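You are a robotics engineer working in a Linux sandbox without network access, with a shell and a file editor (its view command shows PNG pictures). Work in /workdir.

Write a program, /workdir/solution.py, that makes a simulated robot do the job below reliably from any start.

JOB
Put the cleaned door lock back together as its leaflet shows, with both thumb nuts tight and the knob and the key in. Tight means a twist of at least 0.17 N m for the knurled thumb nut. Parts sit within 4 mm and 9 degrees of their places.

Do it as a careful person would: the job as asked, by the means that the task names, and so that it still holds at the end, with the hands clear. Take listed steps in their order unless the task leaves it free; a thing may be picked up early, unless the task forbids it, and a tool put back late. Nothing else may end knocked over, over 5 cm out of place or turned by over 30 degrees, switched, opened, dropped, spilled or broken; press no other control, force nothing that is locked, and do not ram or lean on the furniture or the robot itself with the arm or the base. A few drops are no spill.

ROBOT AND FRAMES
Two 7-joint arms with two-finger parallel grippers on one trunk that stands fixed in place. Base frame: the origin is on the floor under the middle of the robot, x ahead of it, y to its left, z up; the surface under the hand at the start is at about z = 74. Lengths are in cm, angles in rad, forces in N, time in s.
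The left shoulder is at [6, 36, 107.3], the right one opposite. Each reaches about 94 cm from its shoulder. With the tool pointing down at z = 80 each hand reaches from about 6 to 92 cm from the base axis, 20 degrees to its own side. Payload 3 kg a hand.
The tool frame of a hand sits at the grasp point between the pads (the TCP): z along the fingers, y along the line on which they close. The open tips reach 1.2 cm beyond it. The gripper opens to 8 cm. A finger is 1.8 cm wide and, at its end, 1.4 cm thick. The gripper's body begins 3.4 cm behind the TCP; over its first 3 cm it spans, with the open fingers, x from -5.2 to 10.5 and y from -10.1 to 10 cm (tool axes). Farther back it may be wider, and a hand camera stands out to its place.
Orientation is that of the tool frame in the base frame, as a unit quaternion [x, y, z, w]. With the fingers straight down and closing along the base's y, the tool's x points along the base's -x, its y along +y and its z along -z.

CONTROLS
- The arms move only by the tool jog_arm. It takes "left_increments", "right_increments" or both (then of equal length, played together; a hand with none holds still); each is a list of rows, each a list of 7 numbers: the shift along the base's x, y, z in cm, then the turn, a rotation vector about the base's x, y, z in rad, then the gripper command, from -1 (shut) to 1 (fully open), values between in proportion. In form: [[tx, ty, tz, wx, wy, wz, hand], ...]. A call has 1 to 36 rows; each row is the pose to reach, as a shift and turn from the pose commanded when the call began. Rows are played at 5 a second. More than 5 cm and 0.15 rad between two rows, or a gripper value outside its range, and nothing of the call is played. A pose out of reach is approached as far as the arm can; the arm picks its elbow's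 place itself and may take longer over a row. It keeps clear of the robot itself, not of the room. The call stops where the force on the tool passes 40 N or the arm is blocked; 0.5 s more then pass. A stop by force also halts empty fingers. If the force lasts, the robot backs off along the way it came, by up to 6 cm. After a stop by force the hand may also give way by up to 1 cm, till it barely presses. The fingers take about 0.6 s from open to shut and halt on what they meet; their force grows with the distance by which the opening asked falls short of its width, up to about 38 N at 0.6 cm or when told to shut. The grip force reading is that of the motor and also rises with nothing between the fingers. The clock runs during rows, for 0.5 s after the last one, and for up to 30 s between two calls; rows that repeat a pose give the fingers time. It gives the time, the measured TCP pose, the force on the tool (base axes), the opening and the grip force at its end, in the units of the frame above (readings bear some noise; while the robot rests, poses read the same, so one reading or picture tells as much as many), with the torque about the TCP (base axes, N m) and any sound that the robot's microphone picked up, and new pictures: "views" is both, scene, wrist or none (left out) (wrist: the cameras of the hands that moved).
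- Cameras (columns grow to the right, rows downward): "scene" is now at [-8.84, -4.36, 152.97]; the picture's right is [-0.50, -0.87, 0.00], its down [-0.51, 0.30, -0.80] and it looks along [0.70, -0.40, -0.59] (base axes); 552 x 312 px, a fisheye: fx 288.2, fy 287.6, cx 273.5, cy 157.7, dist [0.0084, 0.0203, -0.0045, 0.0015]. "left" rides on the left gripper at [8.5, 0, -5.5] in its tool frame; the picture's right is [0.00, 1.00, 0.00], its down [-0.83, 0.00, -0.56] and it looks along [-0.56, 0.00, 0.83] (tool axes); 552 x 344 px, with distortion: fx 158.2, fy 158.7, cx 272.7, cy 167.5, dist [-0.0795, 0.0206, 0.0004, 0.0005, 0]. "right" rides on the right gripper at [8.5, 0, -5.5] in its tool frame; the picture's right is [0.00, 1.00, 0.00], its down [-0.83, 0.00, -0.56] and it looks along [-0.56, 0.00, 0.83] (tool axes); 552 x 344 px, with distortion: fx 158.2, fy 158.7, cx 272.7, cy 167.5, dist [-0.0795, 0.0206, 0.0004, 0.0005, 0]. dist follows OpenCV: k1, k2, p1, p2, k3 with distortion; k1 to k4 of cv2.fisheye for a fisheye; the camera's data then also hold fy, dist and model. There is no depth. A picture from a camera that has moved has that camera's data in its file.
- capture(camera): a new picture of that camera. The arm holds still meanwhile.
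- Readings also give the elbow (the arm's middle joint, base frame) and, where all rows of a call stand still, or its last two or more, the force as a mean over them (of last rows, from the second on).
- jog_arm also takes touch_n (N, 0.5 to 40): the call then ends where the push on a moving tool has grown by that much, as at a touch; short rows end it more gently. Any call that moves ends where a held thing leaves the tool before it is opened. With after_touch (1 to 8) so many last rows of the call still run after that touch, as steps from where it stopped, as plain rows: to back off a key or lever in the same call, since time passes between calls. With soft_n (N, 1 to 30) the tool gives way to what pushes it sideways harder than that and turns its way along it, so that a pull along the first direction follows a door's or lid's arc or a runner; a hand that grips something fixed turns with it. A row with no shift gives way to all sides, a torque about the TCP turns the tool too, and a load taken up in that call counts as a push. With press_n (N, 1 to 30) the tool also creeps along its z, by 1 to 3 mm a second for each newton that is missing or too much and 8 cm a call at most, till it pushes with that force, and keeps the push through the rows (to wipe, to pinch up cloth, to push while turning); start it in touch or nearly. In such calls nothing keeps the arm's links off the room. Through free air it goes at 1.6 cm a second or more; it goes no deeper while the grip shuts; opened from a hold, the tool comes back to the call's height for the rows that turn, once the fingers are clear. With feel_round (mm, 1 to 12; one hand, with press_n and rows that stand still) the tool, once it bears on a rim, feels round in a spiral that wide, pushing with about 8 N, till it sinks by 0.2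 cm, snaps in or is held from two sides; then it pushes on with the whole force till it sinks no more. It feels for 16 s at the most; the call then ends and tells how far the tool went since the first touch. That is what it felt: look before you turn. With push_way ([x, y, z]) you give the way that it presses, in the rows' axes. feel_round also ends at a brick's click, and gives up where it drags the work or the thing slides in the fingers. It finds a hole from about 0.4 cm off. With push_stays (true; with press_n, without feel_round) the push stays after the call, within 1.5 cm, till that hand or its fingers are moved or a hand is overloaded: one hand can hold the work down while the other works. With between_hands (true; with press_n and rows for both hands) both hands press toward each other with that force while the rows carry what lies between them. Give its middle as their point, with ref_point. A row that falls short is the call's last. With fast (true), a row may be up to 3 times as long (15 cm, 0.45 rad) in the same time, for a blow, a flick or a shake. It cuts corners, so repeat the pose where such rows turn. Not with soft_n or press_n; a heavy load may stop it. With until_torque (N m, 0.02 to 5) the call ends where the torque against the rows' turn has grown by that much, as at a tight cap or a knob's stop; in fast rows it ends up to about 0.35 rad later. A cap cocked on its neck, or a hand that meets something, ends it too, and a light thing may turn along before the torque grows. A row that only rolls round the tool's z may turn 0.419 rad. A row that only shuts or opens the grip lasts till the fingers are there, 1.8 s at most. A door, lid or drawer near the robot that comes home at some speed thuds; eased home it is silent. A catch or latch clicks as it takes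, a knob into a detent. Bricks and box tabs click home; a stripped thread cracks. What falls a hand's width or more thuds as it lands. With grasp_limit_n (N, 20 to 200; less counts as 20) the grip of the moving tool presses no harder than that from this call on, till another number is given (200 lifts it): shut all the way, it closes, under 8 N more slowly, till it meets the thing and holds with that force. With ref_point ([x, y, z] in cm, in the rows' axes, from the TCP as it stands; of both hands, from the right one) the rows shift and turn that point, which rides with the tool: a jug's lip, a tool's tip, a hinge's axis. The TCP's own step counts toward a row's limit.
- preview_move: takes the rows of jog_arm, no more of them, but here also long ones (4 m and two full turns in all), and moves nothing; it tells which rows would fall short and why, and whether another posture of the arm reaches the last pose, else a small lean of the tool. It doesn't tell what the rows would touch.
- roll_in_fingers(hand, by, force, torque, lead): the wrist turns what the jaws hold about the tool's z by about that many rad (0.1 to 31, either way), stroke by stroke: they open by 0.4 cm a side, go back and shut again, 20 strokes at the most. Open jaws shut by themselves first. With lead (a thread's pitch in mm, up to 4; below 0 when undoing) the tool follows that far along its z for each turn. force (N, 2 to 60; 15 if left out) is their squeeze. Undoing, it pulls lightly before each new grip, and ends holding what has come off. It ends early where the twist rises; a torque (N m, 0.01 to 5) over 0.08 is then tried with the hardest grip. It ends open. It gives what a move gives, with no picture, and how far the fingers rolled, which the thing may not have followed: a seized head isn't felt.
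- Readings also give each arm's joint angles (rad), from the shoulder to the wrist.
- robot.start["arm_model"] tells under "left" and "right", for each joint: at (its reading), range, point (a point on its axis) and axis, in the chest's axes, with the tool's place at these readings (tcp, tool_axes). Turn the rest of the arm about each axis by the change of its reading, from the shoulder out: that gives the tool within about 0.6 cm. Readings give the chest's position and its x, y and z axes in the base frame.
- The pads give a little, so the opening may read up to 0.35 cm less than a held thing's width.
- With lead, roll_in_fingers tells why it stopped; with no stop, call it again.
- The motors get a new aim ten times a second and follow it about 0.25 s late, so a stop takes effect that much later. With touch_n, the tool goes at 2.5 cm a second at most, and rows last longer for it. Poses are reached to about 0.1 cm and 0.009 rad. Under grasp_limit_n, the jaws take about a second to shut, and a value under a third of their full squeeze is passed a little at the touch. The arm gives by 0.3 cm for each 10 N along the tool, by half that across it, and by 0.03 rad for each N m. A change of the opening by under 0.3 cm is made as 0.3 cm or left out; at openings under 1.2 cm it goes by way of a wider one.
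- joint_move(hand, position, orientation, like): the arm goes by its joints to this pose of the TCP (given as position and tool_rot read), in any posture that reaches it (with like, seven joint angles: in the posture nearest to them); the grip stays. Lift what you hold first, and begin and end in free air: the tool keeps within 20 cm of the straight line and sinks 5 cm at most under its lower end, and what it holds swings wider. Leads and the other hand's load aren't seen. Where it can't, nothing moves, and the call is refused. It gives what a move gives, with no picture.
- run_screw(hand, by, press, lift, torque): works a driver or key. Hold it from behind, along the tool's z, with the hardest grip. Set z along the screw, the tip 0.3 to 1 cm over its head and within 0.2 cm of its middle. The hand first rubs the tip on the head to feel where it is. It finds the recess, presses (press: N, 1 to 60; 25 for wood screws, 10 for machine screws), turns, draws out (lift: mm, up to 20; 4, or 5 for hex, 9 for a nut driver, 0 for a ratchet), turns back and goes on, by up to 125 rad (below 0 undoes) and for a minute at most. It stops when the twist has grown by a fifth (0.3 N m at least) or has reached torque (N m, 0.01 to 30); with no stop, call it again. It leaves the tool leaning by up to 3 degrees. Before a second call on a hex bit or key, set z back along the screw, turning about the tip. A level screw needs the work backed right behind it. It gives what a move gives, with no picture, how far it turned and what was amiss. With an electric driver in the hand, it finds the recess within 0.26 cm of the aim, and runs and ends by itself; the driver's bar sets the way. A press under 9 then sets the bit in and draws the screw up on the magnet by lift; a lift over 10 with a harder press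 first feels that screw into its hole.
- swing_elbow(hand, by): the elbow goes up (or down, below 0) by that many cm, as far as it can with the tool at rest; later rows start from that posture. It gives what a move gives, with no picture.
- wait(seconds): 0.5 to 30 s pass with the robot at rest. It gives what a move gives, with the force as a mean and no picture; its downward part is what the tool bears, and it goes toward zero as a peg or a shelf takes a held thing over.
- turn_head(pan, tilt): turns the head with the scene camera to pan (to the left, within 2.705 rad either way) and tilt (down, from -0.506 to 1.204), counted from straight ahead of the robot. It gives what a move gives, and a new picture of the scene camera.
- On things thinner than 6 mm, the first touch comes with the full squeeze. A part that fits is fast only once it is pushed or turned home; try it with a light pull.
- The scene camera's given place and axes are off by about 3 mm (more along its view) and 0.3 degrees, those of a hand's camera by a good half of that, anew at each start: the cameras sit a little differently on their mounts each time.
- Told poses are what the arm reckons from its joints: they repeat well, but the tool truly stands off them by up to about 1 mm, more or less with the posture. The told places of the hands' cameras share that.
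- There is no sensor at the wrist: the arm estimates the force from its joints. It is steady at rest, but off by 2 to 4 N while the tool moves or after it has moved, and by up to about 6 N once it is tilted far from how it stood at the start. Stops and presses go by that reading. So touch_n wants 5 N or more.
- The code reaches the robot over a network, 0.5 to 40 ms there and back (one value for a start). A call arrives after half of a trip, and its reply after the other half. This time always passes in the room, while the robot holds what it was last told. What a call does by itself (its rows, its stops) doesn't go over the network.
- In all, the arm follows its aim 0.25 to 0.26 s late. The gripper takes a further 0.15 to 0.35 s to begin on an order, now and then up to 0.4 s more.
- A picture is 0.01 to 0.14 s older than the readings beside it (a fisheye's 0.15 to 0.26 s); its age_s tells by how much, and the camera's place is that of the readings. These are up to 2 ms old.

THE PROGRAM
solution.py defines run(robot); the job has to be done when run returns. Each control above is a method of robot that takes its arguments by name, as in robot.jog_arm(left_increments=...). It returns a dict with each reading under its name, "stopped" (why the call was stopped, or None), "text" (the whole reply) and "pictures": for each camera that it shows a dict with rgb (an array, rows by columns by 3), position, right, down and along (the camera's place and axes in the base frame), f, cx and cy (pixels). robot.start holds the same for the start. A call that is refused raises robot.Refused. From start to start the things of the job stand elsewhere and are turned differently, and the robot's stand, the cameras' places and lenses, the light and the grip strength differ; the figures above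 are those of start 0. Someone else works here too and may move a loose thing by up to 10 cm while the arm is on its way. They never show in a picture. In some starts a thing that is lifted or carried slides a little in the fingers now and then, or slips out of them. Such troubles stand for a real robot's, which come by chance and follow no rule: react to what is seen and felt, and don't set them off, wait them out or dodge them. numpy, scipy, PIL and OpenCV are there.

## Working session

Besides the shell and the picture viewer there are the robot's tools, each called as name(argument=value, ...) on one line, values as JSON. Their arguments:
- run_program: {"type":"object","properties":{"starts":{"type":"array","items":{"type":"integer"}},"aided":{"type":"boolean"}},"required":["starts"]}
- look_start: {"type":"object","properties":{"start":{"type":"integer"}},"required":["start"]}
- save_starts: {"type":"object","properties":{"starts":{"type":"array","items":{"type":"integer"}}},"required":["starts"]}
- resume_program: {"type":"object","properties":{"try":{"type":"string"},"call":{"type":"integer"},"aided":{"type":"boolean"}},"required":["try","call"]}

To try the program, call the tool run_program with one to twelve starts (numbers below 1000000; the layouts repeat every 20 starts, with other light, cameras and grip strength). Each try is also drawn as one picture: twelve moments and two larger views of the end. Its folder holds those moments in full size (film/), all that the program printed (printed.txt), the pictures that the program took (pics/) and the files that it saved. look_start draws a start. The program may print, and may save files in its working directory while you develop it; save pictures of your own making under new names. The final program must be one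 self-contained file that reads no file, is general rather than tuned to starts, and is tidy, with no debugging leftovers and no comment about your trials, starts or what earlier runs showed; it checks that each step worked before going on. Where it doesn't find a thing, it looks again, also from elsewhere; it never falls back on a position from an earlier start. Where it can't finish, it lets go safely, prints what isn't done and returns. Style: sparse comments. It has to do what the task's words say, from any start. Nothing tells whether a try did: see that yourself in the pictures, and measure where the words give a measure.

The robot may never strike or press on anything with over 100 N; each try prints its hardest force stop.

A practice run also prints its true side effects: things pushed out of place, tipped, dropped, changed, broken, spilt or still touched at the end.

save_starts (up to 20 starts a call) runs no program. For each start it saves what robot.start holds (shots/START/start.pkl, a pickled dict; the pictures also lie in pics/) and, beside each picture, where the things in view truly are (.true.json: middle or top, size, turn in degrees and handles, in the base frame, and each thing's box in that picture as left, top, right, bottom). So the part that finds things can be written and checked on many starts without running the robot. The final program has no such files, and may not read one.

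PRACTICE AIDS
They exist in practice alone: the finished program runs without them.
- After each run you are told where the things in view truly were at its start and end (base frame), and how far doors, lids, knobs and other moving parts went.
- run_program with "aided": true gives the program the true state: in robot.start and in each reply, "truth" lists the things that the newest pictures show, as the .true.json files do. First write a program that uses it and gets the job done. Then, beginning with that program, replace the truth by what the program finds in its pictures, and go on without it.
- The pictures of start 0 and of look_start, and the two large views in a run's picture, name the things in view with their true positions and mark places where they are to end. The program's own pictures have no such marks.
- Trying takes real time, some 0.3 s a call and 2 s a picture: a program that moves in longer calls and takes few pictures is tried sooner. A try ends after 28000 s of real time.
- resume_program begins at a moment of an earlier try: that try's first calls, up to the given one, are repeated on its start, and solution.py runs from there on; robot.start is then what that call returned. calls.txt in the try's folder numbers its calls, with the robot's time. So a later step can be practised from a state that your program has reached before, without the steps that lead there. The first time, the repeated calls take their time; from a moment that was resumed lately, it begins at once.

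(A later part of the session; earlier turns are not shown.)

```bash
cd /workdir && cat src/f_t_planner.py src/g_worker.py
```

```text
@dataclass
class Move:
    """Take the part, which lies at pose, with this arm, grip and opening, and bring it to goal (None: into the lock)."""
    part: Part
    arm: Arm
    pose: np.ndarray
    grip: np.record
    opening: float
    cost: float
    goal: np.ndarray = None


class Planner:
    """Chooses the next move for a part: straight in, else to where it can be gripped better, else a part in its way."""

    TIGHTNESS = ((0, 0.9, 0.5), (0.5, 0.5, 0.3), (1.8, 0.25, 0.1))

    def __init__(self, scene, right, left):
        self.scene, self.right, self.left = scene, right, left
        self.rng, self.doubts = np.random.default_rng(0), {}

    def distrust(self, move):
        """Makes moves like one that failed less welcome."""
        self.doubts.setdefault(move.part, []).append(move.pose @ move.grip.tool)

    @staticmethod
    def reaches(arm, tool):
        return all(arm.posture(pose) is not None for pose in (tool, shifted(tool, 3 * Z), tool @ frame(-2.2 * Z)))

    def picks(self, part, poses, grips, heights, arm):
        """The ways to take a part, which lies at any of the poses, the best first."""
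        tools = (np.array(poses)[:, None] @ grips.tool).reshape(-1, 4, 4)
        lean = np.arccos(-np.clip(tools[:, 2, 2], -1, 1))
        costs = np.tile(grips.cost, len(poses)) + 2 * lean
        for failed in self.doubts.get(part, ()):
            costs += 2 * np.exp(-np.sum((tools - failed) ** 2, (1, 2)))
        index = np.flatnonzero(lean < rad(55))
        index, (extra, slack, margin) = np.tile(index, 3), np.repeat(self.TIGHTNESS, len(index), 0).T
        costs, openings = costs[index] + extra, np.clip(grips.width[index % len(grips)] + 2 * slack, 1.3, 8)
        order = np.argsort(costs, kind="stable")
        for some in np.split(order, range(200, len(order), 1000)):
            for back, wide in itertools.product((0, 1, 2.2), np.unique(margin)):
                free = margin[some] != wide
                free[~free] = heights.fits(tools[index[some[~free]]] @ frame(-back * Z), openings[some[~free]], wide)
                some = some[free]
            for k in some:
                pose, grip = poses[index[k] // len(grips)], grips[index[k] % len(grips)]
                if part.allows(grip, openings[k]) and self.reaches(arm, tools[index[k]]):
                    yield Move(part, arm, pose, grip, openings[k], costs[k])

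    def entries(self, part, place, heights, arm):
        """The grips with which the part can be set in at a place; those with room for the fingers, if there are any."""
        grips = part.grips[[heights.room(place @ grip.tool, 0, 0.2, fingers=False) > 0
                            and self.reaches(arm, place @ grip.tool) for grip in part.grips]]
        for margin, sunk in ((0.3, 0), (0.1, 0), (0, 0.25))[0 if len(part.grips) > 10 else 2:]:
            roomy = heights.fits(frame(sunk * Z) @ place @ grips.tool, np.maximum(1.5, grips.width + 0.5), margin)
            if roomy.any():
                return grips[roomy]
        return grips

    def set_downs(self, part, heights, away_from=()):
        """Upright poses on free spots of the board, the most open first."""
        def distance(blocked):
            return cv2.distanceTransform(np.uint8(~blocked), cv2.DIST_L2, 5) * Heights.CELL

        grid = np.stack(np.meshgrid(np.arange(-24, 25, 3.0), np.arange(-17, 12, 3.0), [0]), -1).reshape(-1, 3)
        free, low = (distance(blocked)[Heights.cells(grid)] for blocked in (np.abs(heights.values) > 0.1, heights.values > 4))
        merit = np.minimum(free, 5) + 0.3 * np.minimum(low, 12) - 0.03 * np.linalg.norm(grid - part.centre, axis=1)
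        for point in away_from:
            merit -= np.maximum(0, 14 - np.linalg.norm((grid - point)[:, :2], axis=1))
        poses = [frame(grid[i] - turn(Z * yaw) @ part.shape.centre * [1, 1, 0], turn(Z * yaw))
                 for i in np.argsort(-merit)[:10] for yaw in rad(self.rng.permutation(12) * 30)]
        footprints = [apply(pose, part.shape.skin) for pose in poses]
        return [pose for pose, points in zip(poses, footprints)
                if heights.at(points, 1.0).max() < 0.1 and heights.at(points).min() > -0.1]

    def overhangs(self, key, heights, count=100000):
        """Like set_downs, for a lying key whose bow is to jut over an edge, so that a leaning hand can take it."""
        resting = [(x, 0, z) for x in (-0.4, 0.4) for z in (0.2, 2.4, 4.4)] + [(-1, 0, 0.75)]
        jutting = [(x, 0, z) for x in (-1.4, 0, 1.4) for z in (5.1, 6.6)]
        spots = self.rng.uniform(BOARD.low, BOARD.high, (count, 3)) * [1, 1, 0]
        turns = Rotation.from_rotvec(Z * self.rng.uniform(0, 2 * np.pi, (count, 1))).as_matrix()
        under = heights.at(spots[:, None] + apply(self.laid(key, HOME, np.pi), resting + jutting) @ turns.transpose(0, 2, 1))
        under, beyond = np.split(under, [len(resting)], 1)
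        good = np.flatnonzero((np.ptp(under, axis=1) < 0.12) & (under[:, 0] - beyond.max(1) > 0.8))
        return [frame(spots[i] + Z * under[i, 0], turns[i]) for i in good[np.argsort(-under[good, 0].round())]]

    @staticmethod
    def laid(part, upright, tilt_left):
        """The part's pose over an upright one with so much of its present tilt left, just touching the ground."""
        righted = part.righted(part.pose)
        tilt = rotvec(aligning(Z, righted[:3, 2]))
        level = turn(-tilt) @ righted[:3, :3]
        axes = upright[:3, :3] @ level.T @ turn(unit(tilt) * min(tilt_left, np.linalg.norm(tilt))) @ level
        pose = frame(apply(upright, part.shape.centre) - axes @ part.shape.centre, axes) @ inv(righted) @ part.pose
        return shifted(pose, Z * (upright[2, 3] + 0.05 - apply(pose, part.shape.skin)[:, 2].min()))

    def staging(self, part, heights, goals, arm):
        """A move that lays the part down at one of the goals: upright if it can, on its side if it is upside down."""
        tilt = angle(part.righted(part.pose)[:3, 2], Z)
        levels = [(0, 0), (rad(12), 0.5), (rad(24), 1.5), (rad(32), 3)] * (not part.tall)
        levels += [(rad(90), 3)] * bool(tilt > rad(120)) + [(tilt, 8)] * bool(tilt > rad(30))
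        if not levels or not goals:
            return None
        grips = part.carrying(self.rng)
        tools = np.array([self.laid(part, HOME, tilt_left) for tilt_left, _ in levels])[:, None] @ grips.holding
        drops = np.maximum(0, 0.05 - lowest_of_hand(tools, grips.width + 1))
        extras = np.array(levels)[:, 1:] + 3 * drops + 99 * (drops > 0.4)
        grips.cost += extras.min(0)
        for move in itertools.islice(self.picks(part, [part.pose], grips[grips.cost < 99], heights, arm), 100):
            index = np.argmax(grips.cost == move.grip.cost)
            level = extras[:, index].argmin()
            for goal in goals:
                goal = shifted(self.laid(part, goal, levels[level][0]), Z * drops[level, index])
                tool = goal @ move.grip.holding
                if heights.room(tool, move.grip.width + 1, 0.3) > -0.1 and self.reaches(arm, tool):
                    return replace(move, goal=goal)
        return None

    def putting_down(self, part, in_hand, arm):
        """Where a held part can be laid down as it is."""
        heights = self.scene.heights(part)
        for goal in self.set_downs(part, heights):
            goal = self.laid(part, goal, np.pi)
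            if heights.room(goal @ inv(in_hand), arm.width + 1, 0.3) > -0.4 and self.reaches(arm, goal @ inv(in_hand)):
                return goal
        raise Trouble(f"there is no room to put the {part.name} down")

    def stowing(self, part, heights, arm):
        """A move that stands the key or the knob in its holder."""
        if not part.tall or part.on_stand(part.pose):
            return None
        grips = self.entries(part, part.stand, heights, arm)
        move = next(self.picks(part, [part.pose @ turned for turned in part.alike], grips, heights, arm), None)
        return move and replace(move, goal=part.stand)

    def fetching(self, part, ignored, hopeful):
        heights = self.scene.heights(part, *ignored, hopeful=hopeful)
        grips = self.entries(part, self.scene.place(part), heights, self.right)

        def direct(pose, turns):
            return next(self.picks(part, [pose @ turned for turned in turns], grips, heights, self.right), None)

        move = direct(part.pose, part.alike)
        if not len(grips) or move and move.cost < 3 + 3 * part.tall:
            return move
        upright = [turned for turned in part.alike if turned[2, 2] > 0.999]

        def handy(goal):
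            if part.tall and part.pose[2, 2] < -0.5:
                return True
            onward = direct(self.laid(part, goal, np.pi) if part.tall else goal, upright)
            return onward and onward.cost < (8.5 if part.shape is KEY else 6)

        @cache
        def goals():
            spots = self.overhangs(part, heights) if part.shape is KEY else self.set_downs(part, heights)
            return list(itertools.islice(filter(handy, spots[:300]), 30))

        for arm in (self.right, self.left):
            if not move or move.cost > 6:
                other = self.stowing(part, heights, arm) or self.staging(part, heights, goals(), arm)
                move = other if other and (not move or other.cost + 1 < move.cost) else move
        return move

    def clearing(self, other, part):
        heights = self.scene.heights(other)
        goals = self.set_downs(other, heights, [part.centre, self.scene.place(part)[:3, 3]])
        moves = (self.stowing(other, heights, arm) or self.staging(other, heights, goals, arm) for arm in (self.right, self.left))
        return next(filter(None, moves), None)

    def next_move(self, part):
        near = [other for other in self.scene.loose if other is not part and other.pose is not None
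                and min(np.linalg.norm(other.centre - at) for at in (part.centre, self.scene.place(part)[:3, 3]))
                < other.shape.radius + (12 if other.tall else 6)]
        for hopeful in (False, True):
            move = self.fetching(part, [], hopeful)
            if not move and near and self.fetching(part, near, hopeful):
                blocking = near
                for other in sorted(near, key=lambda other: (other.shape is not KEY, -np.linalg.norm(other.centre - part.centre))):
                    fewer = [one for one in blocking if one is not other]
                    blocking = fewer if fewer and self.fetching(part, fewer, hopeful) else blocking
                move = next(filter(None, (self.clearing(other, part) for other in blocking)), None)
            if move:
                return move
        raise Trouble(f"there is no room to take the {part.name}")


PARKED = {"left": frame((33, 34, 120), tool_axes(0)), "right": frame((40, -52, 105), tool_axes(0))}
TALLEST = 7.2


class Worker:
    """Moves one arm at a time about the scene, and looks with it, while the other waits aside."""

    def __init__(self, robot):
        self.scene, self.right, self.left = Scene(), Arm(robot, "right"), Arm(robot, "left")
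        self.arm, self.held, self.in_hand, self.case_lost = self.right, None, None, False
        self.rows = itertools.cycle([(-19, -6, 7), (-22, -2, 12), (-14, -2, 10)])

    def begin(self):
        for arm in (self.left, self.right):
            self.rise(arm)
        self.park(self.left)
        for spot in ((-5, 0, 31), (-5, -14, 31), (-5, 14, 31), (5, 0, 28), (-14, 0, 28)):
            self.arm.swing_to(camera_at(np.array(spot), 0, rad(15)))
            lock, support = find_case(self.arm.look())
            if support > 0.28:
                self.right.origin = self.left.origin = self.right.origin @ lock
                return self.calibrate()
        raise Trouble("the lock case is not to be seen")

    def rise(self, arm):
        arm.move(shifted(arm.aim, Z * max(0, 20 - arm.aim[2, 3])), step=4.5)

    def park(self, arm):
        self.rise(arm)
        arm.swing_to(inv(arm.origin) @ PARKED[arm.side])

    def use(self, arm):
        if arm is not self.arm:
            self.park(self.arm)
            self.arm = arm
            arm.swing_to(camera_at(np.array([0, -6, 28]), rad(90)))
        if not arm.calibrated:
            self.calibrate()

    def calibrate(self):
        """Finds the camera's seat and the lock's place from views all round, and its height by a touch on the rim."""
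        arm, lock, views = self.arm, self.scene.lock, []
        for bearing, yaw in ((-50, -45), (10, 20), (50, 90), (130, 90), (180, 180), (240, 225)):
            pose = lock @ camera_at(Z * 14.3 - turn(Z * rad(bearing)) @ X * 6.5, rad(yaw))
            if arm.posture(pose) is not None and self.scene.heights().room(pose, 8, 0.8) > 0:
                self.travel(pose, 8)
                views.append(arm.look())
        if arm is self.right:
            calibrate(arm, views, lock, [])
            above = frame((0, CASE.low[1] + 0.2, RIM + 2.2), tool_axes(rad(90)))
            self.travel(above, 0)
            arm.move(shifted(above, -2 * Z), step=0.1, touch_n=5)
            arm.origin = shifted(arm.origin, Z * (arm.pose[2, 3] - RIM - 1.33))
            self.left.origin = arm.origin
        if calibrate(arm, views, lock, self.scene.things()[1:]) < 0.3:
            raise Trouble("the case doesn't look as it should")
        arm.calibrated = True

    def room(self, heights, tool):
        gap = heights.room(tool, self.arm.opening, 0.5)
        if self.held is None:
            return min(gap, tool[2, 3] - TALLEST - 0.3)
        points = apply(tool @ self.in_hand, self.held.shape.skin)
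        return min(gap, heights.gap(points, 0.6) - 0.08 * self.held.shape.radius, points[:, 2].min() - 1.5)

    def travel(self, goal, opening=None):
        """Goes up, across and down, clear of everything; an empty hand takes the new opening once it is up."""
        arm, heights, step = self.arm, self.scene.heights(self.held), 4.5 if self.held is None else 2.5
        if self.held is None:
            arm.straighten(TALLEST + 6)
        way = arm.way_to(goal, 0.8 * step)
        cruise = max(pose[2, 3] + 1.2 - self.room(heights, pose) for pose in way)
        way = [shifted(pose, Z * max(0, cruise - pose[2, 3])) for pose in way]
        stop = arm.move(way[0], step, rest=0) if way[0][2, 3] > arm.aim[2, 3] + 0.5 else None
        arm.opening = arm.opening if opening is None else opening
        way = [arm.aim] + way[1:] + [way[-1]]
        stop = stop or arm.follow([pose for a, b in zip(way, way[1:]) for pose in arm.line_to(b, step, a)])
        if not stop and way[-1][2, 3] > goal[2, 3] + 0.01:
            stop = arm.move(goal, 0.5, touch_n=8) if goal[2, 3] < TALLEST else arm.move(goal, step)
        if stop:
            raise Trouble(f"the {arm.side} arm was stopped on its way: {stop}")

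    def viewpoint(self, centre, whole, taken):
        """A pose from which to see the centre and, if may be, the whole round it, not at the bearings taken; and its bearing."""
        def off(a, b):
            return abs((a - b + np.pi) % (2 * np.pi) - np.pi)

        def cost(option):
            bearing, yaw, radius = option
            crowding = sum(max(0, rad(80) - off(bearing, other)) for other in taken)
            cut_off = max(0, ((centre - whole) @ turn(Z * yaw)[:, 0]).max() - radius * np.cos(bearing - yaw) - 2.8)
            return 4 * crowding + 0.6 * cut_off + off(yaw, facing) - 0.1 * off(bearing, yaw) + 0.4 * abs(radius - 8.5)

        heights, facing = self.scene.heights(), np.arctan2(*-self.arm.aim[1::-1, 0])
        options = [(yaw + aside, yaw, radius) for yaw in rad(np.arange(0, 360, 30))
                   for aside in rad([-80, -55, -30, 0, 30, 55, 80]) for radius in (8.5, 5, 12)]
        for bearing, yaw, radius in sorted(options, key=cost):
            pose = camera_at(centre * [1, 1, 0] + Z * 14.5 - turn(Z * bearing) @ X * radius, yaw)
            if heights.room(pose, 8, 0.6) > 0 and self.arm.posture(pose) is not None:
                return pose, bearing
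        raise Trouble("there is nowhere to look from")

    def look_round(self, centre, whole, taken):
        views = []
        for _ in range(3):
            pose, bearing = self.viewpoint(centre, whole, taken)
            self.travel(pose, 8)
            views.append(self.arm.look())
            taken.append(bearing)
        return views

    def survey(self, sought=None):
        """Looks the whole table over, each time from other spots, and finds the case and the loose parts anew."""
        self.use(self.right)
        scene, views = self.scene, []
        for y, way in zip(next(self.rows), (1, -1, 1)):
            if y > 0:
                scene.map_surroundings(views)
            for x in (-22 * way, 0, 22 * way):
                for back, yaw in itertools.product((0, 4, 8), (90, 120, 60, 150, 30)):
                    pose = camera_at(np.array([x - np.sign(x) * back, y, 22]), rad(yaw), rad(10))
                    if scene.heights().room(pose, 8, 0.8) > 0.5 and self.arm.posture(pose) is not None:
                        self.travel(pose, 8)
                        views.append(self.arm.look())
                        break
        scene.map_surroundings(views)
        central = sorted(views, key=lambda view: np.linalg.norm(view.eye - scene.lock[:3, 3]))[:3]
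        self.case_lost = False
        if scene.track_lock(central, [scene.lock]) < 0.3:
            scene.track_lock(central, [find_case(view)[0] @ turned for view in central for turned in spins(Z, 2)])
        scene.survey(views, [part for part in scene.loose if not part.sure or scene.gone(part, views)], sought)

    def find(self, part):
        """Makes sure from near by how a loose part lies, and that nothing round it has been moved."""
        self.use(self.right)
        scene = self.scene
        if part.pose is None:
            self.survey()
        for attempt in range(6):
            spot, whole, taken = part.centre, apply(part.pose, part.shape.corners), []
            views = self.look_round(spot, whole, taken)
            pose, merit = scene.inspect(part, views)
            if merit < part.least + 0.05 and (part.astray or merit > 0.35):
                views += self.look_round(spot, whole, taken)
                pose, merit = max((scene.inspect(part, views, astray) for astray in (False, True)), key=SCORE)
            if merit < part.least:
                part.not_at = part.not_at[-2:] + [spot]
                self.survey(part)
                if part.astray and attempt == 1:
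                    part.pose = scene.lock @ frame(Z * RIM / 2 - part.shape.centre)
                continue
            part.pose, part.merit = pose, merit
            part.sure = np.linalg.norm((part.centre - spot)[:2]) < 3
            if attempt == 0 and any(other.merit > other.least and scene.gone(other, views) for other in scene.loose):
                self.survey(part)
            if part.sure:
                part.not_at = []
                return
        raise Trouble(f"the {part.name} is not to be found")
```

```bash
cd /workdir; cat dev/hooks.py dev/p_debug.py dev/build.py dev/sub.py dev/lg.sh; ls runs
```

```text
def _c(v): return '['+' '.join(('%.2f'%x).replace('-0.00','0').replace('0.00','0').replace('0.','.',int(abs(x)<1)) for x in v)+']'
def _t(t): return _c(t[:3])+'('+' '.join('%.0f'%x for x in np.degrees(t[3:])).replace('-0','0')+')'
_fit=fit
def fit(*a,**k):
    r=_fit(*a,**k); _ST['fits']=_ST['fits'][-40:]+[r]; return r
def _clear(*a): _ST['fits']=[]
_wrap(Worker,'calibrate',lambda s,r,b:f"{s.arm.side} origin {_show(s.arm.origin)} mount {_t(twist_between(HOME,s.arm.mount))}")
_wrap(Worker,'survey',lambda s,r,b,*a:' '.join(f"{p.name[:3]}:{p.merit:.2f}@{p.centre[0]:.0f},{p.centre[1]:.0f}" for p in s.scene.loose))
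_wrap(Scene,'inspect',lambda s,r,b,p,v,a=False:f"v{v[0].index} {p.name} {'ASTRAY ' if a else ''}{r[1]:.2f} {_show(r[0])} {_true(p,apply(r[0],p.shape.centre))}")
_gone=Scene.gone
def _g(s,p,v):
    r=_gone(s,p,v)
    if r: log('GONE',p.name,_true(p))
    return r
Scene.gone=_g
_wrap(Arm,'swing_to',lambda s,r,b,p:f"q3 {b:.1f}->{s.joints[2]:.1f}" if abs(b-s.joints[2])>.7 else None,lambda s,p:s.joints[2])
_wrap(Planner,'next_move',lambda s,r,b,p:f"{r.arm.side} {r.part.name} cost {r.cost:.1f} open {r.opening:.1f} lean {np.degrees(angle((r.pose@r.grip.tool)[:3,2],-Z)):.0f} -> {'lock' if r.goal is None else _show(r.goal)}")
_wrap(Fitter,'grip',lambda s,r,b,m:f"{m.part.name} v{len(_REC)-1} {_ST['fits'][-1][1]:.2f} w {s.arm.width:.2f}/{m.grip.width} F {_ST['grip']} hold {_c((s.in_hand@m.grip.holding)[:3,3])}")
def _inh(s,p,q): return _t(np.r_[apply(p,s.held.shape.centre)-apply(q,s.held.shape.centre),rotvec(p@inv(q))])
_wrap(Fitter,'lift',lambda s,r,b,p:None)
_wrap(Fitter,'check_hold',lambda s,r,b:f"v{r.index} {_ST['fits'][0][1]:.2f}/{max(f[1] for f in _ST['fits'][1:7]):.2f} {_inh(s,s.in_hand,b)}{' SLID' if s.gripped is not b else ''}",lambda s:_clear() or s.gripped)
_wrap(Fitter,'check_case',lambda s,r,b,v:f"{len(_ST['fits'])}:{_ST['fits'][-1][1]:.2f} {_t(twist_between(b,s.scene.lock))}",lambda s,v:_clear() or s.scene.lock)
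_wrap(Fitter,'step',lambda s,r,b,t,st,f=7:f"{'touch' if r else 'down'} {(s.arm.pose-t)[2,3]:.2f} F {_c(s.arm.force)}" if st<.2 else None)
def _yaw(p): return np.degrees(np.arctan2(*-p[1::-1,0]))
_wrap(Fitter,'insert',lambda s,r,b,p,i:f"{p.name} short {(s.arm.pose@s.in_hand-(s.scene.place(p) if i else p.stand))[2,3]:.2f} camera yaw {_yaw(s.arm.pose)+180:.0f}")
_wrap(Fitter,'tighten',lambda s,r,b:f"{r} z {s.arm.pose[2,3]-b:.2f}",lambda s:s.arm.pose[2,3])
_mv=Arm.move
def _m(s,*a,**k):
    r=_mv(s,*a,**k); _ST.setdefault('tq',[]).append(s.torque[2]); return r
Arm.move=_m
def _pr(s,r,b):
    n=len(_ST['tq'])
    if r and EXTRA:
        for _ in range(EXTRA): s.arm.move(s.arm.aim@frame(axes=turn(Z*.012)),rest=2)
    return f"{r} {_c(_ST['tq'][:n])} {_c(_ST['tq'][n:])}"
EXTRA=6
_wrap(Fitter,'prove',_pr,lambda s:_ST.update(tq=[]))
def _off(s,o,pose): P=s.place(o); pose=o.nearest(pose,P); return _t(np.r_[apply(pose,o.shape.centre)-apply(P,o.shape.centre),rotvec(pose@inv(P))])
def _seat(s,r,b,p,v):
    f=_ST['fits']; m=f"{p.name[:3]} {'ok' if r[2] else 'BAD'} {f[0][1]:.2f}/{max(f[1][1],f[2][1]):.2f}{_off(s,p,r[0])}"
    _ST.setdefault('seat',[]).append(m)
_wrap(Scene,'seating',_seat,_clear)
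_wrap(Scene,'track_lock',lambda s,r,b,*a:_ST.update(ls=r))
def _caseyaw():
    c=[t for t in _ST['truth'].get('last',[]) if 'case' in t['name'] and 'size' in t]
    if not c: return ''
    F=_ST['F']; return f"case te {_c((apply(inv(F.right.origin),c[0]['centre'])-F.scene.lock[:3,3])[:2])} {c[0]['yaw']+90:.0f}"
_wrap(Fitter,'verify',lambda s,r,b,p:f"v{len(_REC)-3} {_ST['seat'][-1]} {_true(p)} lock {_ST['ls']:.2f} {_t(twist_between(HOME,s.scene.lock))} {_caseyaw()}\n      others "+' '.join(_ST['seat'][:-1]),lambda s,p:_ST.update(seat=[]))
_wrap(Fitter,'recover',lambda s,r,b:'')
# dev wrapper: logs steps, keeps all views
import pickle,time,traceback,sys
np.set_printoptions(precision=2,suppress=True,linewidth=200)
_LOG=open('log.txt','w'); _REC=[]; _T0=time.time(); _ST={'real':{},'fits':[],'n':0,'tag':'','truth':{},'t':0,'F':None}
def log(*a): print(f"[{_ST['n']} {_ST['t']:.0f}s]",*a,file=_LOG,flush=True)
def _show(pose): return f"{pose[:3,3]} yaw {np.degrees(np.arctan2(pose[1,0],pose[0,0])):.1f} tilt {np.degrees(angle(pose[:3,2],Z)):.1f}"
def _tw(t): return f"{t[:3]} {np.degrees(t[3:]).round(1)}"
_NAMES={'brass latch bolt':'latch','brass follower':'follower','coil spring':'spring','blued dead bolt':'dead bolt','brass lever':'brass lever','copper lever':'copper lever','black lock cover':'cover','brass door knob':'knob','old door key':'key','knurled thumb nut':'nut'}
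def _true(part,near=None):
    F=_ST['F']; c=[t for t in _ST['truth'].get('last',[]) if _NAMES.get(t['name'],'?') in part.name and 'size' in t]
    if not c: return 'no truth'
    near=part.centre if near is None else near
    t=min(c,key=lambda t:np.linalg.norm(apply(inv(F.right.origin),t['centre'])-near))
    return f"true-est {apply(inv(F.right.origin),t['centre'])-near} yaw {(t.get('yaw',0)+270)%360-180:.0f} tilt {t.get('tilt',0)}"
class _Robot:
    def __init__(s,r): s._r=r; s.start=r.start; s.Refused=r.Refused
    def __getattr__(s,k):
        f=getattr(s._r,k)
        def call(**kw):
            _ST['n']+=1; t0=time.time(); o=f(**kw); _ST['real'][k]=_ST['real'].get(k,0)+time.time()-t0; _ST['t']=o.get('time_s',_ST['t'])
            _ST['grip']=o.get('right_grasp_force',_ST.get('grip'))
            if o.get('truth'): _ST['truth']['last']=o['truth']
            if o.get('stopped') and not ('changed by as much' in o['stopped'] and _ST['tag'].endswith('/step')) or k=='roll_in_fingers' or 'out of reach' in o['text'] or 'sound' in o['text'].lower() or 'feel_round' in kw: log('   !',k,' '.join(l for l in o['text'].split('\n') if not l.startswith(('left_','right_','time_s','chest','head','right joints','left joints'))).split('; the commanded pose')[0].replace('the force on the tool changed by as much as was asked','TOUCH')[:420])
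            return o
        return call
def _safe(f,*a,**k):
    try: return f(*a,**k)
    except Trouble: raise
    except Exception as e: log('HOOK',repr(e)); return None
def _wrap(cls,name,after=None,before=None):
    f=getattr(cls,name)
    def g(s,*a,**k):
        old=_ST['tag']; _ST['tag']=old+'/'+name; b=_safe(before,s,*a,**k) if before else None; t=time.process_time()
        try: r=f(s,*a,**k)
        except Trouble as e: log(name,'TROUBLE',e); raise
        finally: _ST['tag']=old
        m=_safe(after,s,r,b,*a,**k)
        if m is not None: log(name,m,f'({time.process_time()-t:.0f}s)' if time.process_time()-t>6 else '')
        return r
    setattr(cls,name,g)
_look=Arm.look
def _l(s):
    v=_look(s); F=_ST['F']
    _REC.append(dict(n=_ST['n'],tag=_ST['tag'],side=s.side,pose=s.told,w=s.width,origin=s.origin,mount=s.mount,joints=s.joints,truth=_ST['truth'].get('last'),
        pic=dict(rgb=cv2.imencode('.png',v.rgb)[1],dist=v.lens,f=v.focal[0],fy=v.focal[1],cx=v.middle[0],cy=v.middle[1],position=v.told[:3,3],right=v.told[:3,0],down=v.told[:3,1],along=v.told[:3,2]),
        parts=[(p.pose,p.fitted) for p in F.scene.parts],lock=F.scene.lock,gripped=F.gripped,held=F.held and F.held.name,in_hand=F.in_hand))
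    v.index=len(_REC)-1; return v
Arm.look=_l
_init=Worker.__init__
def _i(s,r): _init(s,r); _ST['F']=s
Worker.__init__=_i
HOOKS
_run=run
def run(robot):
    try: _run(_Robot(robot))
    except Exception: log(traceback.format_exc()); print(traceback.format_exc()[-600:])
    log('END real %.0f cpu %.0f'%(time.time()-_T0,time.process_time()),{k:round(v) for k,v in _ST['real'].items()}); pickle.dump(dict(views=_REC,around=np.packbits(_ST['F'].scene.around)),open('rec.pkl','wb'))
# usage: build.py [debug] [extra dev files appended]
import sys,glob
src=''.join(open(f).read() for f in sorted(glob.glob('/workdir/src/*.py')))
for f in sys.argv[1:]:
    src+='\n\n'+(open('/workdir/dev/p_debug.py').read().replace('HOOKS',open('/workdir/dev/hooks.py').read()) if f=='debug' else open(f).read())
open('/workdir/solution.py','w').write(src); compile(src,'s','exec'); print(src.count('\n'),'lines')
def sub(p,*pairs):
    p='/workdir/'+(p if '/' in p else 'src/'+p); s=open(p).read()
    for a,b in zip(pairs[::2],pairs[1::2]):
        assert a in s,(p,a); s=s.replace(a,b)
    open(p,'w').write(s)
#!/bin/bash
# usage: lg.sh run [from-regex] [to-regex] [exclude-regex]
f=$(ls -d /workdir/runs/*$1* | tail -1)/log.txt
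sed -n "/${2:-.}/,/${3:-END}/p" $f | grep -v -E "${4:-^$}" | sed -E 's/jog_arm stopped in row ([0-9]+) \(right hand\): TOUCH/T\1/; s/ [0-9]+s\]/]/; s/ +/ /g; s/true-est/te/; s/-0\.0 /0 /g; s/the right arm was stopped on its way/WAY/' | cut -c1-${W:-200}
002_start1
003_start1
004_start6
005_start0
006_start0
007_start26
008_start20
008_start21
008_start22
008_start23
008_start24
008_start25
008_start27
008_start28
008_start29
008_start30
009_start31
009_start32
009_start33
009_start34
009_start36
009_start37
009_start38
009_start39
010_start20
011_start22
012_start22
013_start22
013_start29
013_start32
014_start41
014_start45
014_start48
014_start51
014_start53
014_start57
015_start41
015_start45
015_start48
015_start51
015_start53
015_start57
016_start57
017_start57
018_start57
019_start57
020_start57
021_start57
022_start0
```

```bash
cd /workdir && W=170 bash dev/lg.sh 015_start48 . END "others|check_case|swing_to" | head -330 | tail -260
```

```text
[25] ! T12
[25] calibrate right origin [47.99 -6.6 74.88] yaw -90.1 tilt 0.0 mount [-.17 .10 .03](0 0 0) (8s)
[44] survey dea:1.07@-25,-15 bra:1.29@15,-6 cop:1.23@15,-12 lat:1.12@-21,-5 fol:0.95@25,-14 spr:0.84@-4,-10 cov:1.20@-18,6 fir:1.08@3,-19 sec:0.99@-2,10 key:0.93@23,3 kno
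[50] inspect v16 dead bolt 1.02 [-24.85 -15.06 -0. ] yaw 143.3 tilt 0.0 te [-0.03 0.03 0.05] yaw 143 tilt 0 
[50] next_move right dead bolt cost 0.0 open 4.4 lean 0 -> lock 
[56] grip dead bolt v19 0.72 w 2.57/2.56 F 27.9 hold [.02 0 -.02] 
[58] check_hold v20 0.60/0.66 [-.03 .01 0](0 0 0) 
[63] check_hold v21 0.40/0.62 [-.08 .02 0](0 1 0) 
[65] check_hold v22 0.45/0.61 [-.07 .02 0](0 0 0) 
[68] step down 0.15 F [-1.50 .30 3.60] 
[68] insert dead bolt short 0.04 camera yaw 180 
[79] verify v23 dea ok 0.68/0.72[.22 .02 0](0 0 0) te [-0.13 0.01 0.05] yaw 0 tilt 0 lock 0.58 [0 .05 0](0 0 0) case te [-.10 -.05] 0
[86] inspect v26 brass lever 1.27 [15.01 -5.95 1. ] yaw 0.0 tilt 0.0 te [-0.07 -0.01 0.04] yaw 0 tilt 0 
[86] GONE second nut te [-0.13 0.04 -0.03] yaw 161 tilt 0
[104] survey bra:1.27@15,-6 cop:1.23@15,-12 lat:1.11@-21,-5 fol:0.95@25,-14 spr:0.85@-4,-10 cov:1.22@-18,6 fir:1.04@3,-19 sec:1.04@-2,10 key:0.87@23,3 kno:0.80@2,17 (30s)
[104] next_move right brass lever cost 0.0 open 4.4 lean 0 -> lock 
[110] grip brass lever v38 0.78 w 2.50/2.56 F 27.9 hold [.02 0 -.01] 
[112] check_hold v39 0.78/0.78 [.01 0 0](0 0 0) 
[116] check_hold v40 0.61/0.75 [.02 .02 0](0 0 0) 
[118] check_hold v41 0.60/0.72 [.01 .02 0](0 0 0) 
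[123] step down 0.14 F [-1.70 .40 2.60] 
[123] insert brass lever short 0.02 camera yaw 180 
[132] verify v42 bra ok 0.63/0.65[-.01 .03 0](0 0 0) te [-0.06 0. 0.05] yaw 0 tilt 0 lock 0.58 [-.02 .08 0](0 0 0) case te [-.08 -.07] 0
[142] inspect v45 copper lever 1.27 [ 15.03 -11.98 1. ] yaw 0 tilt 0.0 te [-0.08 0.01 0.04] yaw 0 tilt 0 
[142] next_move right copper lever cost 0.0 open 4.4 lean 0 -> lock 
[148] grip copper lever v48 0.79 w 2.50/2.56 F 27.7 hold [-.04 0 -.02] 
[150] check_hold v49 0.68/0.75 [-.06 .03 0](0 0 0) 
[153] check_hold v50 0.60/0.76 [-.05 .01 0](0 0 0) 
[155] check_hold v51 0.57/0.70 [-.03 .01 0](0 0 0) 
[160] step touch 0.31 F [.30 -.90 .80] 
[160] insert copper lever short 0.19 camera yaw 180 
[169] verify v52 cop ok 0.68/0.68[0 -.02 0](0 0 -1) te [-0.06 0.04 0.08] yaw 0 tilt 0 lock 0.59 [-.02 .08 0](0 0 0) case te [-.07 .03] 0
[175] inspect v55 latch 1.08 [-20.64 -4.93 0. ] yaw -19.7 tilt 0.0 te [-0.14 -0.01 0.05] yaw -20 tilt 0 
[175] next_move right latch cost 0.0 open 2.6 lean 0 -> lock 
[183] grip latch v58 0.66 w 0.77/0.8 F 28.1 hold [-.05 0 -.09] 
[185] check_hold v59 0.38/0.45 [.04 .03 0](0 0 0) 
[191] check_hold v60 0.44/0.61 [.05 0 0](0 0 0) 
[193] check_hold v61 0.34/0.60 [.01 .01 0](0 0 0) 
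[199] step down 0.13 F [-.80 .30 2.00] 
[199] insert latch short 0.01 camera yaw 180 
[210] verify v62 lat ok 0.67/0.68[.04 .02 0](0 0 0) te [-0.08 -0. 0.04] yaw 0 tilt 0 lock 0.57 [-.02 .08 0](0 0 0) case te [-.08 .03] 0
[224] inspect v65 follower 1.03 [ 25.3 -13.65 -0. ] yaw 159.4 tilt 0.0 te [-0.07 0. 0.03] yaw 160 tilt 0 
[224] next_move right follower cost 0.8 open 3.4 lean 24 -> [ 6. -11. 0.03] yaw -90.0 tilt 0.0 
[227] ! jog_arm right hand out of reach, approached as far as the arm can: row 10 (row 10: the arm would meet the robot's body; short by 0.3 cm and 0.07 rad)
[228] ! jog_arm right hand out of reach, approached as far as the arm can: row 1 (row 1: the arm would meet the robot's body; short by 0.3 cm and 0.07 rad)
[229] ! jog_arm right hand out of reach, approached as far as the arm can: row 1 (row 1: the arm would meet the robot's body; short by 0.3 cm and 0.07 rad)
[230] ! jog_arm right hand out of reach, approached as far as the arm can: row 1 (row 1: the arm would meet the robot's body; short by 0.5 cm and 0.122 rad)
[231] ! jog_arm right hand out of reach, approached as far as the arm can: row 1 (row 1: the arm would meet the robot's body; short by 0.5 cm and 0.122 rad)
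[236] grip follower v68 0.64 w 1.62/1.64 F 27.8 hold [.08 0 .03] 
[238] check_hold v69 0.48/0.48 [.01 .01 0](0 0 0) 
[244] step down -0.03 F [-.50 .70 .90] 
[258] inspect v70 follower 1.07 [ 6.2 -11.04 -0. ] yaw -91.0 tilt 0.0 te [-0.08 -0.04 0.03] yaw -91 tilt 0 
[258] next_move right follower cost 0.0 open 3.4 lean 0 -> lock 
[266] grip follower v73 0.71 w 1.59/1.64 F 28.6 hold [-.03 0 .02] 
[268] check_hold v74 0.56/0.61 [.01 .02 0](0 0 0) 
[274] check_hold v75 0.48/0.49 [0 -.02 0](0 0 0) 
[276] check_hold v76 0.36/0.41 [.05 -.02 0](0 0 0) 
[281] step down 0.10 F [1.00 3.00 -.10] 
[281] insert follower short -0.02 camera yaw 255 
[290] verify v77 fol ok 0.55/0.55[.04 0 0](0 0 1) te [-0.05 0.04 0.03] yaw 0 tilt 0 lock 0.49 [0 -.01 0](0 0 0) case te [-.10 .02] 0
[296] inspect v80 spring 0.80 [-3.53 -9.89 -0. ] yaw 48.5 tilt 0.0 te [-0.15 -0.01 0.02] yaw -132 tilt 0 
[296] next_move right spring cost 0.0 open 3.0 lean 0 -> lock 
[300] grip TROUBLE the spring isn't where it was
[302] recover 
[309] inspect v84 spring 0.08 [-4.99 -7.65 1.32] yaw -162.8 tilt 28.3 te [-3.42 1.03 -1.23] yaw -132 tilt 49 
[327] survey spr:0.68@-9,-7 cov:1.26@-18,6 fir:1.07@-2,10 sec:1.04@3,-19 key:0.89@23,3 kno:0.80@2,17 (22s)
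[333] inspect v96 spring 0.77 [-8.6 -6.72 -0.05] yaw 46.8 tilt 1.8 te [-0.08 -0.01 0.07] yaw -132 tilt 49 
[333] next_move right spring cost 0.1 open 3.0 lean 2 -> lock 
[340] grip spring v99 0.51 w 1.08/1.16 F 28.1 hold [-.11 0 .01] 
[342] check_hold v100 0.40/0.48 [-.02 0 0](0 0 0) 
[345] check_hold v101 0.46/0.53 [0 0 0](0 0 0) 
[347] check_hold v102 0.49/0.62 [-.01 0 0](0 0 0) 
[352] step touch 1.55 F [-.90 .60 1.60] 
[354] check_hold TROUBLE the spring has slid in the fingers
[354] insert TROUBLE the spring has slid in the fingers
[360] step down -0.02 F [0 .90 -.20] 
[364] recover 
[373] inspect v104 spring 0.75 [ 6.61 -10.81 -0. ] yaw 28.5 tilt 0.0 te [-0.09 0.03 0.02] yaw 29 tilt 45 
[373] next_move right spring cost 0.0 open 3.0 lean 0 -> lock 
[380] grip spring v107 0.31 w 1.08/1.16 F 28.5 hold [-.03 0 -.02] 
[382] check_hold v108 0.43/0.55 [-.01 0 0](0 0 0) 
[386] check_hold v109 0.52/0.67 [.01 .01 0](0 0 0) 
[388] check_hold v110 0.42/0.49 [-.02 0 0](0 0 0) 
[390] step touch 0.38 F [.10 1.10 -1.30] 
[390] insert spring short 0.26 camera yaw 359 
[399] verify v111 spr ok 0.51/0.54[-.02 .02 0](0 0 0) te [-0.13 0.01 0.02] yaw -1 tilt 68 lock 0.53 [.05 .09 0](0 0 0) case te [-.04 .02] 0
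[405] inspect v114 cover 1.24 [-18.02 6.45 1. ] yaw 0.0 tilt 0.0 te [-0.09 0.02 0.02] yaw 0 tilt 0 
[405] next_move right cover cost 0.0 open 4.6 lean 0 -> lock 
[414] grip cover v117 0.67 w 2.70/2.78 F 28.0 hold [-.01 0 .01] 
[416] check_hold v118 0.40/0.40 [.06 0 0](0 0 0) 
[419] check_hold v119 0.39/0.37 [-.04 .02 0](0 -1 -1) 
[421] check_hold v120 0.38/0.39 [-.04 .03 0](0 -1 -1) 
[426] step touch 0.87 F [.20 .70 -1.30] 
[428] check_hold v121 0.40/0.37 [-.01 .01 0](0 0 -1) 
[431] step touch 0.37 F [-.40 -.20 -2.60] 
[431] insert cover short 0.20 camera yaw 136 
[442] verify v122 cov ok 0.39/0.51[0 -.01 .19](-2 0 1) te [-0.09 -0.01 -0.05] yaw 1 tilt 2 lock 0.58 [.09 .13 0](0 0 0) case te [-.09 -.02] 0
[448] inspect v125 first nut 1.04 [-1.97 9.98 -0. ] yaw 77.7 tilt 0.0 te [-0.05 0.02 -0.03] yaw 161 tilt 0 
[448] next_move right first nut cost 0.0 open 4.2 lean 0 -> lock 
[455] grip first nut v128 0.58 w 2.31/2.38 F 28.1 hold [-.01 0 0] 
[457] check_hold v129 0.28/0.48 [-.04 0 0](0 0 0) 
[460] check_hold v130 0.33/0.47 [-.05 0 0](0 0 0) 
[462] check_hold v131 0.38/0.50 [-.06 0 0](0 0 0) 
[465] step down 0.20 F [-.80 -.90 5.20] 
[465] insert first nut short 0.57 camera yaw 270 
[466] ! roll_in_fingers fingers rolled: 17.453 strokes: 7
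[467] ! roll_in_fingers fingers rolled: 7.697 strokes: 5 stopped: the twist at the wrist rose to the torque asked for
[481] prove True [-.20 -.10 -.01 -.01 -.01 -.06 .15] [-.03 -.21 -.06 .04 .07 .12] 
[481] tighten True z -0.27 
[490] verify v132 fir ok 0.49/0.64[.02 -.02 0](0 0 3) te [-0.15 0.03 0.21] yaw 65 tilt 0 lock 0.61 [.33 .16 0](0 0 0) case te [-.13 .05] 0
[496] inspect v135 second nut 1.04 [ 3.29 -18.65 -0. ] yaw -124.3 tilt 0.0 te [-0.05 -0.04 -0.03] yaw -41 tilt 0 
[496] next_move right second nut cost 0.0 open 4.2 lean 0 -> lock 
[505] grip second nut v138 0.65 w 2.30/2.38 F 28.0 hold [.05 0 .01] 
[507] check_hold v139 0.25/0.37 [-.04 0 0](0 0 0) 
[511] check_hold v140 0.40/0.69 [-.10 0 0](0 0 0) 
[513] check_hold v141 0.25/0.56 [-.08 0 0](0 0 0) 
[515] step touch 0.26 F [-.80 -1.40 -.50] 
[515] insert second nut short 0.63 camera yaw 179 
[516] ! roll_in_fingers fingers rolled: 16.057 strokes: 6
[517] ! roll_in_fingers fingers rolled: 2.356 strokes: 3 stopped: the twist at the wrist rose to the torque asked for
[540] prove True [-.04 -.07 .12 .06 -.05 -.14 -.10 -.09 .03 .13 .05 0 -.01 .08 .14 .24] [.08 .08 .15 .12 .12 .07] 
[540] tighten True z -0.30 
[549] verify v142 sec ok 0.26/0.61[.01 .03 .25](4 -1 5) te [-0.08 -0. 0.06] yaw 56 tilt 0 lock 0.50 [.38 .20 0](0 0 0) case te [-.08 0] 0
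[559] inspect v145 key 0.91 [22.6 3.28 0. ] yaw 0.9 tilt 0.0 te [-0.1 0.07 0.02] yaw 0 tilt 0 
[559] next_move right key cost 0.0 open 2.2 lean 0 -> lock 
[565] grip key v148 0.54 w 0.49/0.44 F 28.3 hold [.04 0 -.02] 
[567] check_hold v149 0.54/0.57 [-.01 .01 0](-1 0 0) 
[571] check_hold v150 0.43/0.42 [-.02 -.01 0](0 0 1) 
[573] check_hold v151 0.38/0.42 [-.02 -.01 0](0 0 1) 
[579] step down 0.12 F [-1.10 .40 3.70] 
[579] insert key short 0.00 camera yaw 180 
[589] verify v152 key ok 0.46/0.50[-.05 .02 0](0 0 0) te [-0.02 -0.06 0.02] yaw 0 tilt 0 lock 0.55 [.39 .25 0](0 0 0) case te [-.08 -.04] 0
[599] inspect v155 knob 0.88 [ 3.27 13.73 -0.44] yaw 34.1 tilt 72.5 te [-0.03 -0.05 0.08] yaw 2 tilt 72 
[599] next_move right knob cost 8.3 open 6.2 lean 8 -> [-12.05 -1.11 0.66] yaw 122.5 tilt 72.5 
[607] grip knob v158 0.55 w 4.24/4.4 F 27.4 hold [.04 0 0] 
[609] check_hold v159 0.47/0.53 [-.02 -.02 0](1 1 -1) 
[613] step down -0.01 F [-.30 .50 -1.30] 
[622] inspect v160 knob 0.87 [-11.67 -1.23 0.43] yaw -51.1 tilt 71.8 te [-0.07 0.05 0.08] yaw 89 tilt 72 
[622] next_move right knob cost 3.4 open 6.2 lean 48 -> lock 
[628] grip knob v163 0.50 w 4.22/4.4 F 27.9 hold [-.07 0 -.02] 
[630] check_hold v164 0.43/0.39 [.02 .01 0](1 1 2) 
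[634] check_hold v165 0.33/0.39 [-.01 0 0](0 2 0) 
[636] check_hold v166 0.36/0.39 [0 0 0](0 2 2) 
[642] step touch 0.93 F [-1.40 .90 -1.20] 
[644] check_hold v167 0.35/0.40 [0 0 0](0 2 1) 
[650] step down 0.16 F [-.70 .90 1.70] 
[650] insert knob short 0.04 camera yaw 40 
[662] verify v168 kno BAD 0.37/0.51[-.07 .13 .13](-2 2 -20) te [-0.09 -0.03 -0.1 ] yaw 90 tilt 2 lock 0.57 [.46 .22 0](0 0 0) case te [-.16 -.01] 0
[674] inspect v171 knob 0.60 [2.54 2.54 0.96] yaw -5.6 tilt 3.0 te [-0.1 0.01 -0.07] yaw 90 tilt 2 
[686] inspect v171 knob 0.55 [2.54 2.58 0.96] yaw -5.7 tilt 2.6 te [-0.1 -0. -0.07] yaw 90 tilt 2 
[686] inspect v171 knob ASTRAY 0.82 [2.5 2.34 0.92] yaw -166.4 tilt 5.2 te [-0.07 0.09 -0.02] yaw 90 tilt 2 (8s)
[686] next_move right knob cost 0.2 open 6.2 lean 5 -> lock 
[694] grip knob v177 0.49 w 4.17/4.4 F 27.5 hold [0 0 .07] 
[696] check_hold v178 0.45/0.44 [.03 0 0](1 1 -1) 
[701] check_hold v179 0.33/0.35 [-.04 -.01 0](2 1 -1) 
[703] check_hold v180 0.41/0.37 [-.06 -.01 0](2 1 -1) 
[709] step touch 1.12 F [-.10 .10 .60] 
[711] check_hold v181 0.51/0.53 [-.05 -.01 0](1 1 0) 
[717] step down 0.18 F [-2.80 -1.10 4.20] 
[717] insert knob short 0.06 camera yaw 188 
[731] verify v182 kno ok 0.41/0.58[-.11 -.03 .06](-4 2 -1) te [-0.06 -0.02 -0.02] yaw -96 tilt 2 lock 0.59 [.45 .17 0](0 0 0) case te [-.15 -.06] 0
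[733] END real 2442 cpu 204 {'jog_arm': 1496, 'joint_move': 14, 'capture': 125, 'roll_in_fingers': 523}
```

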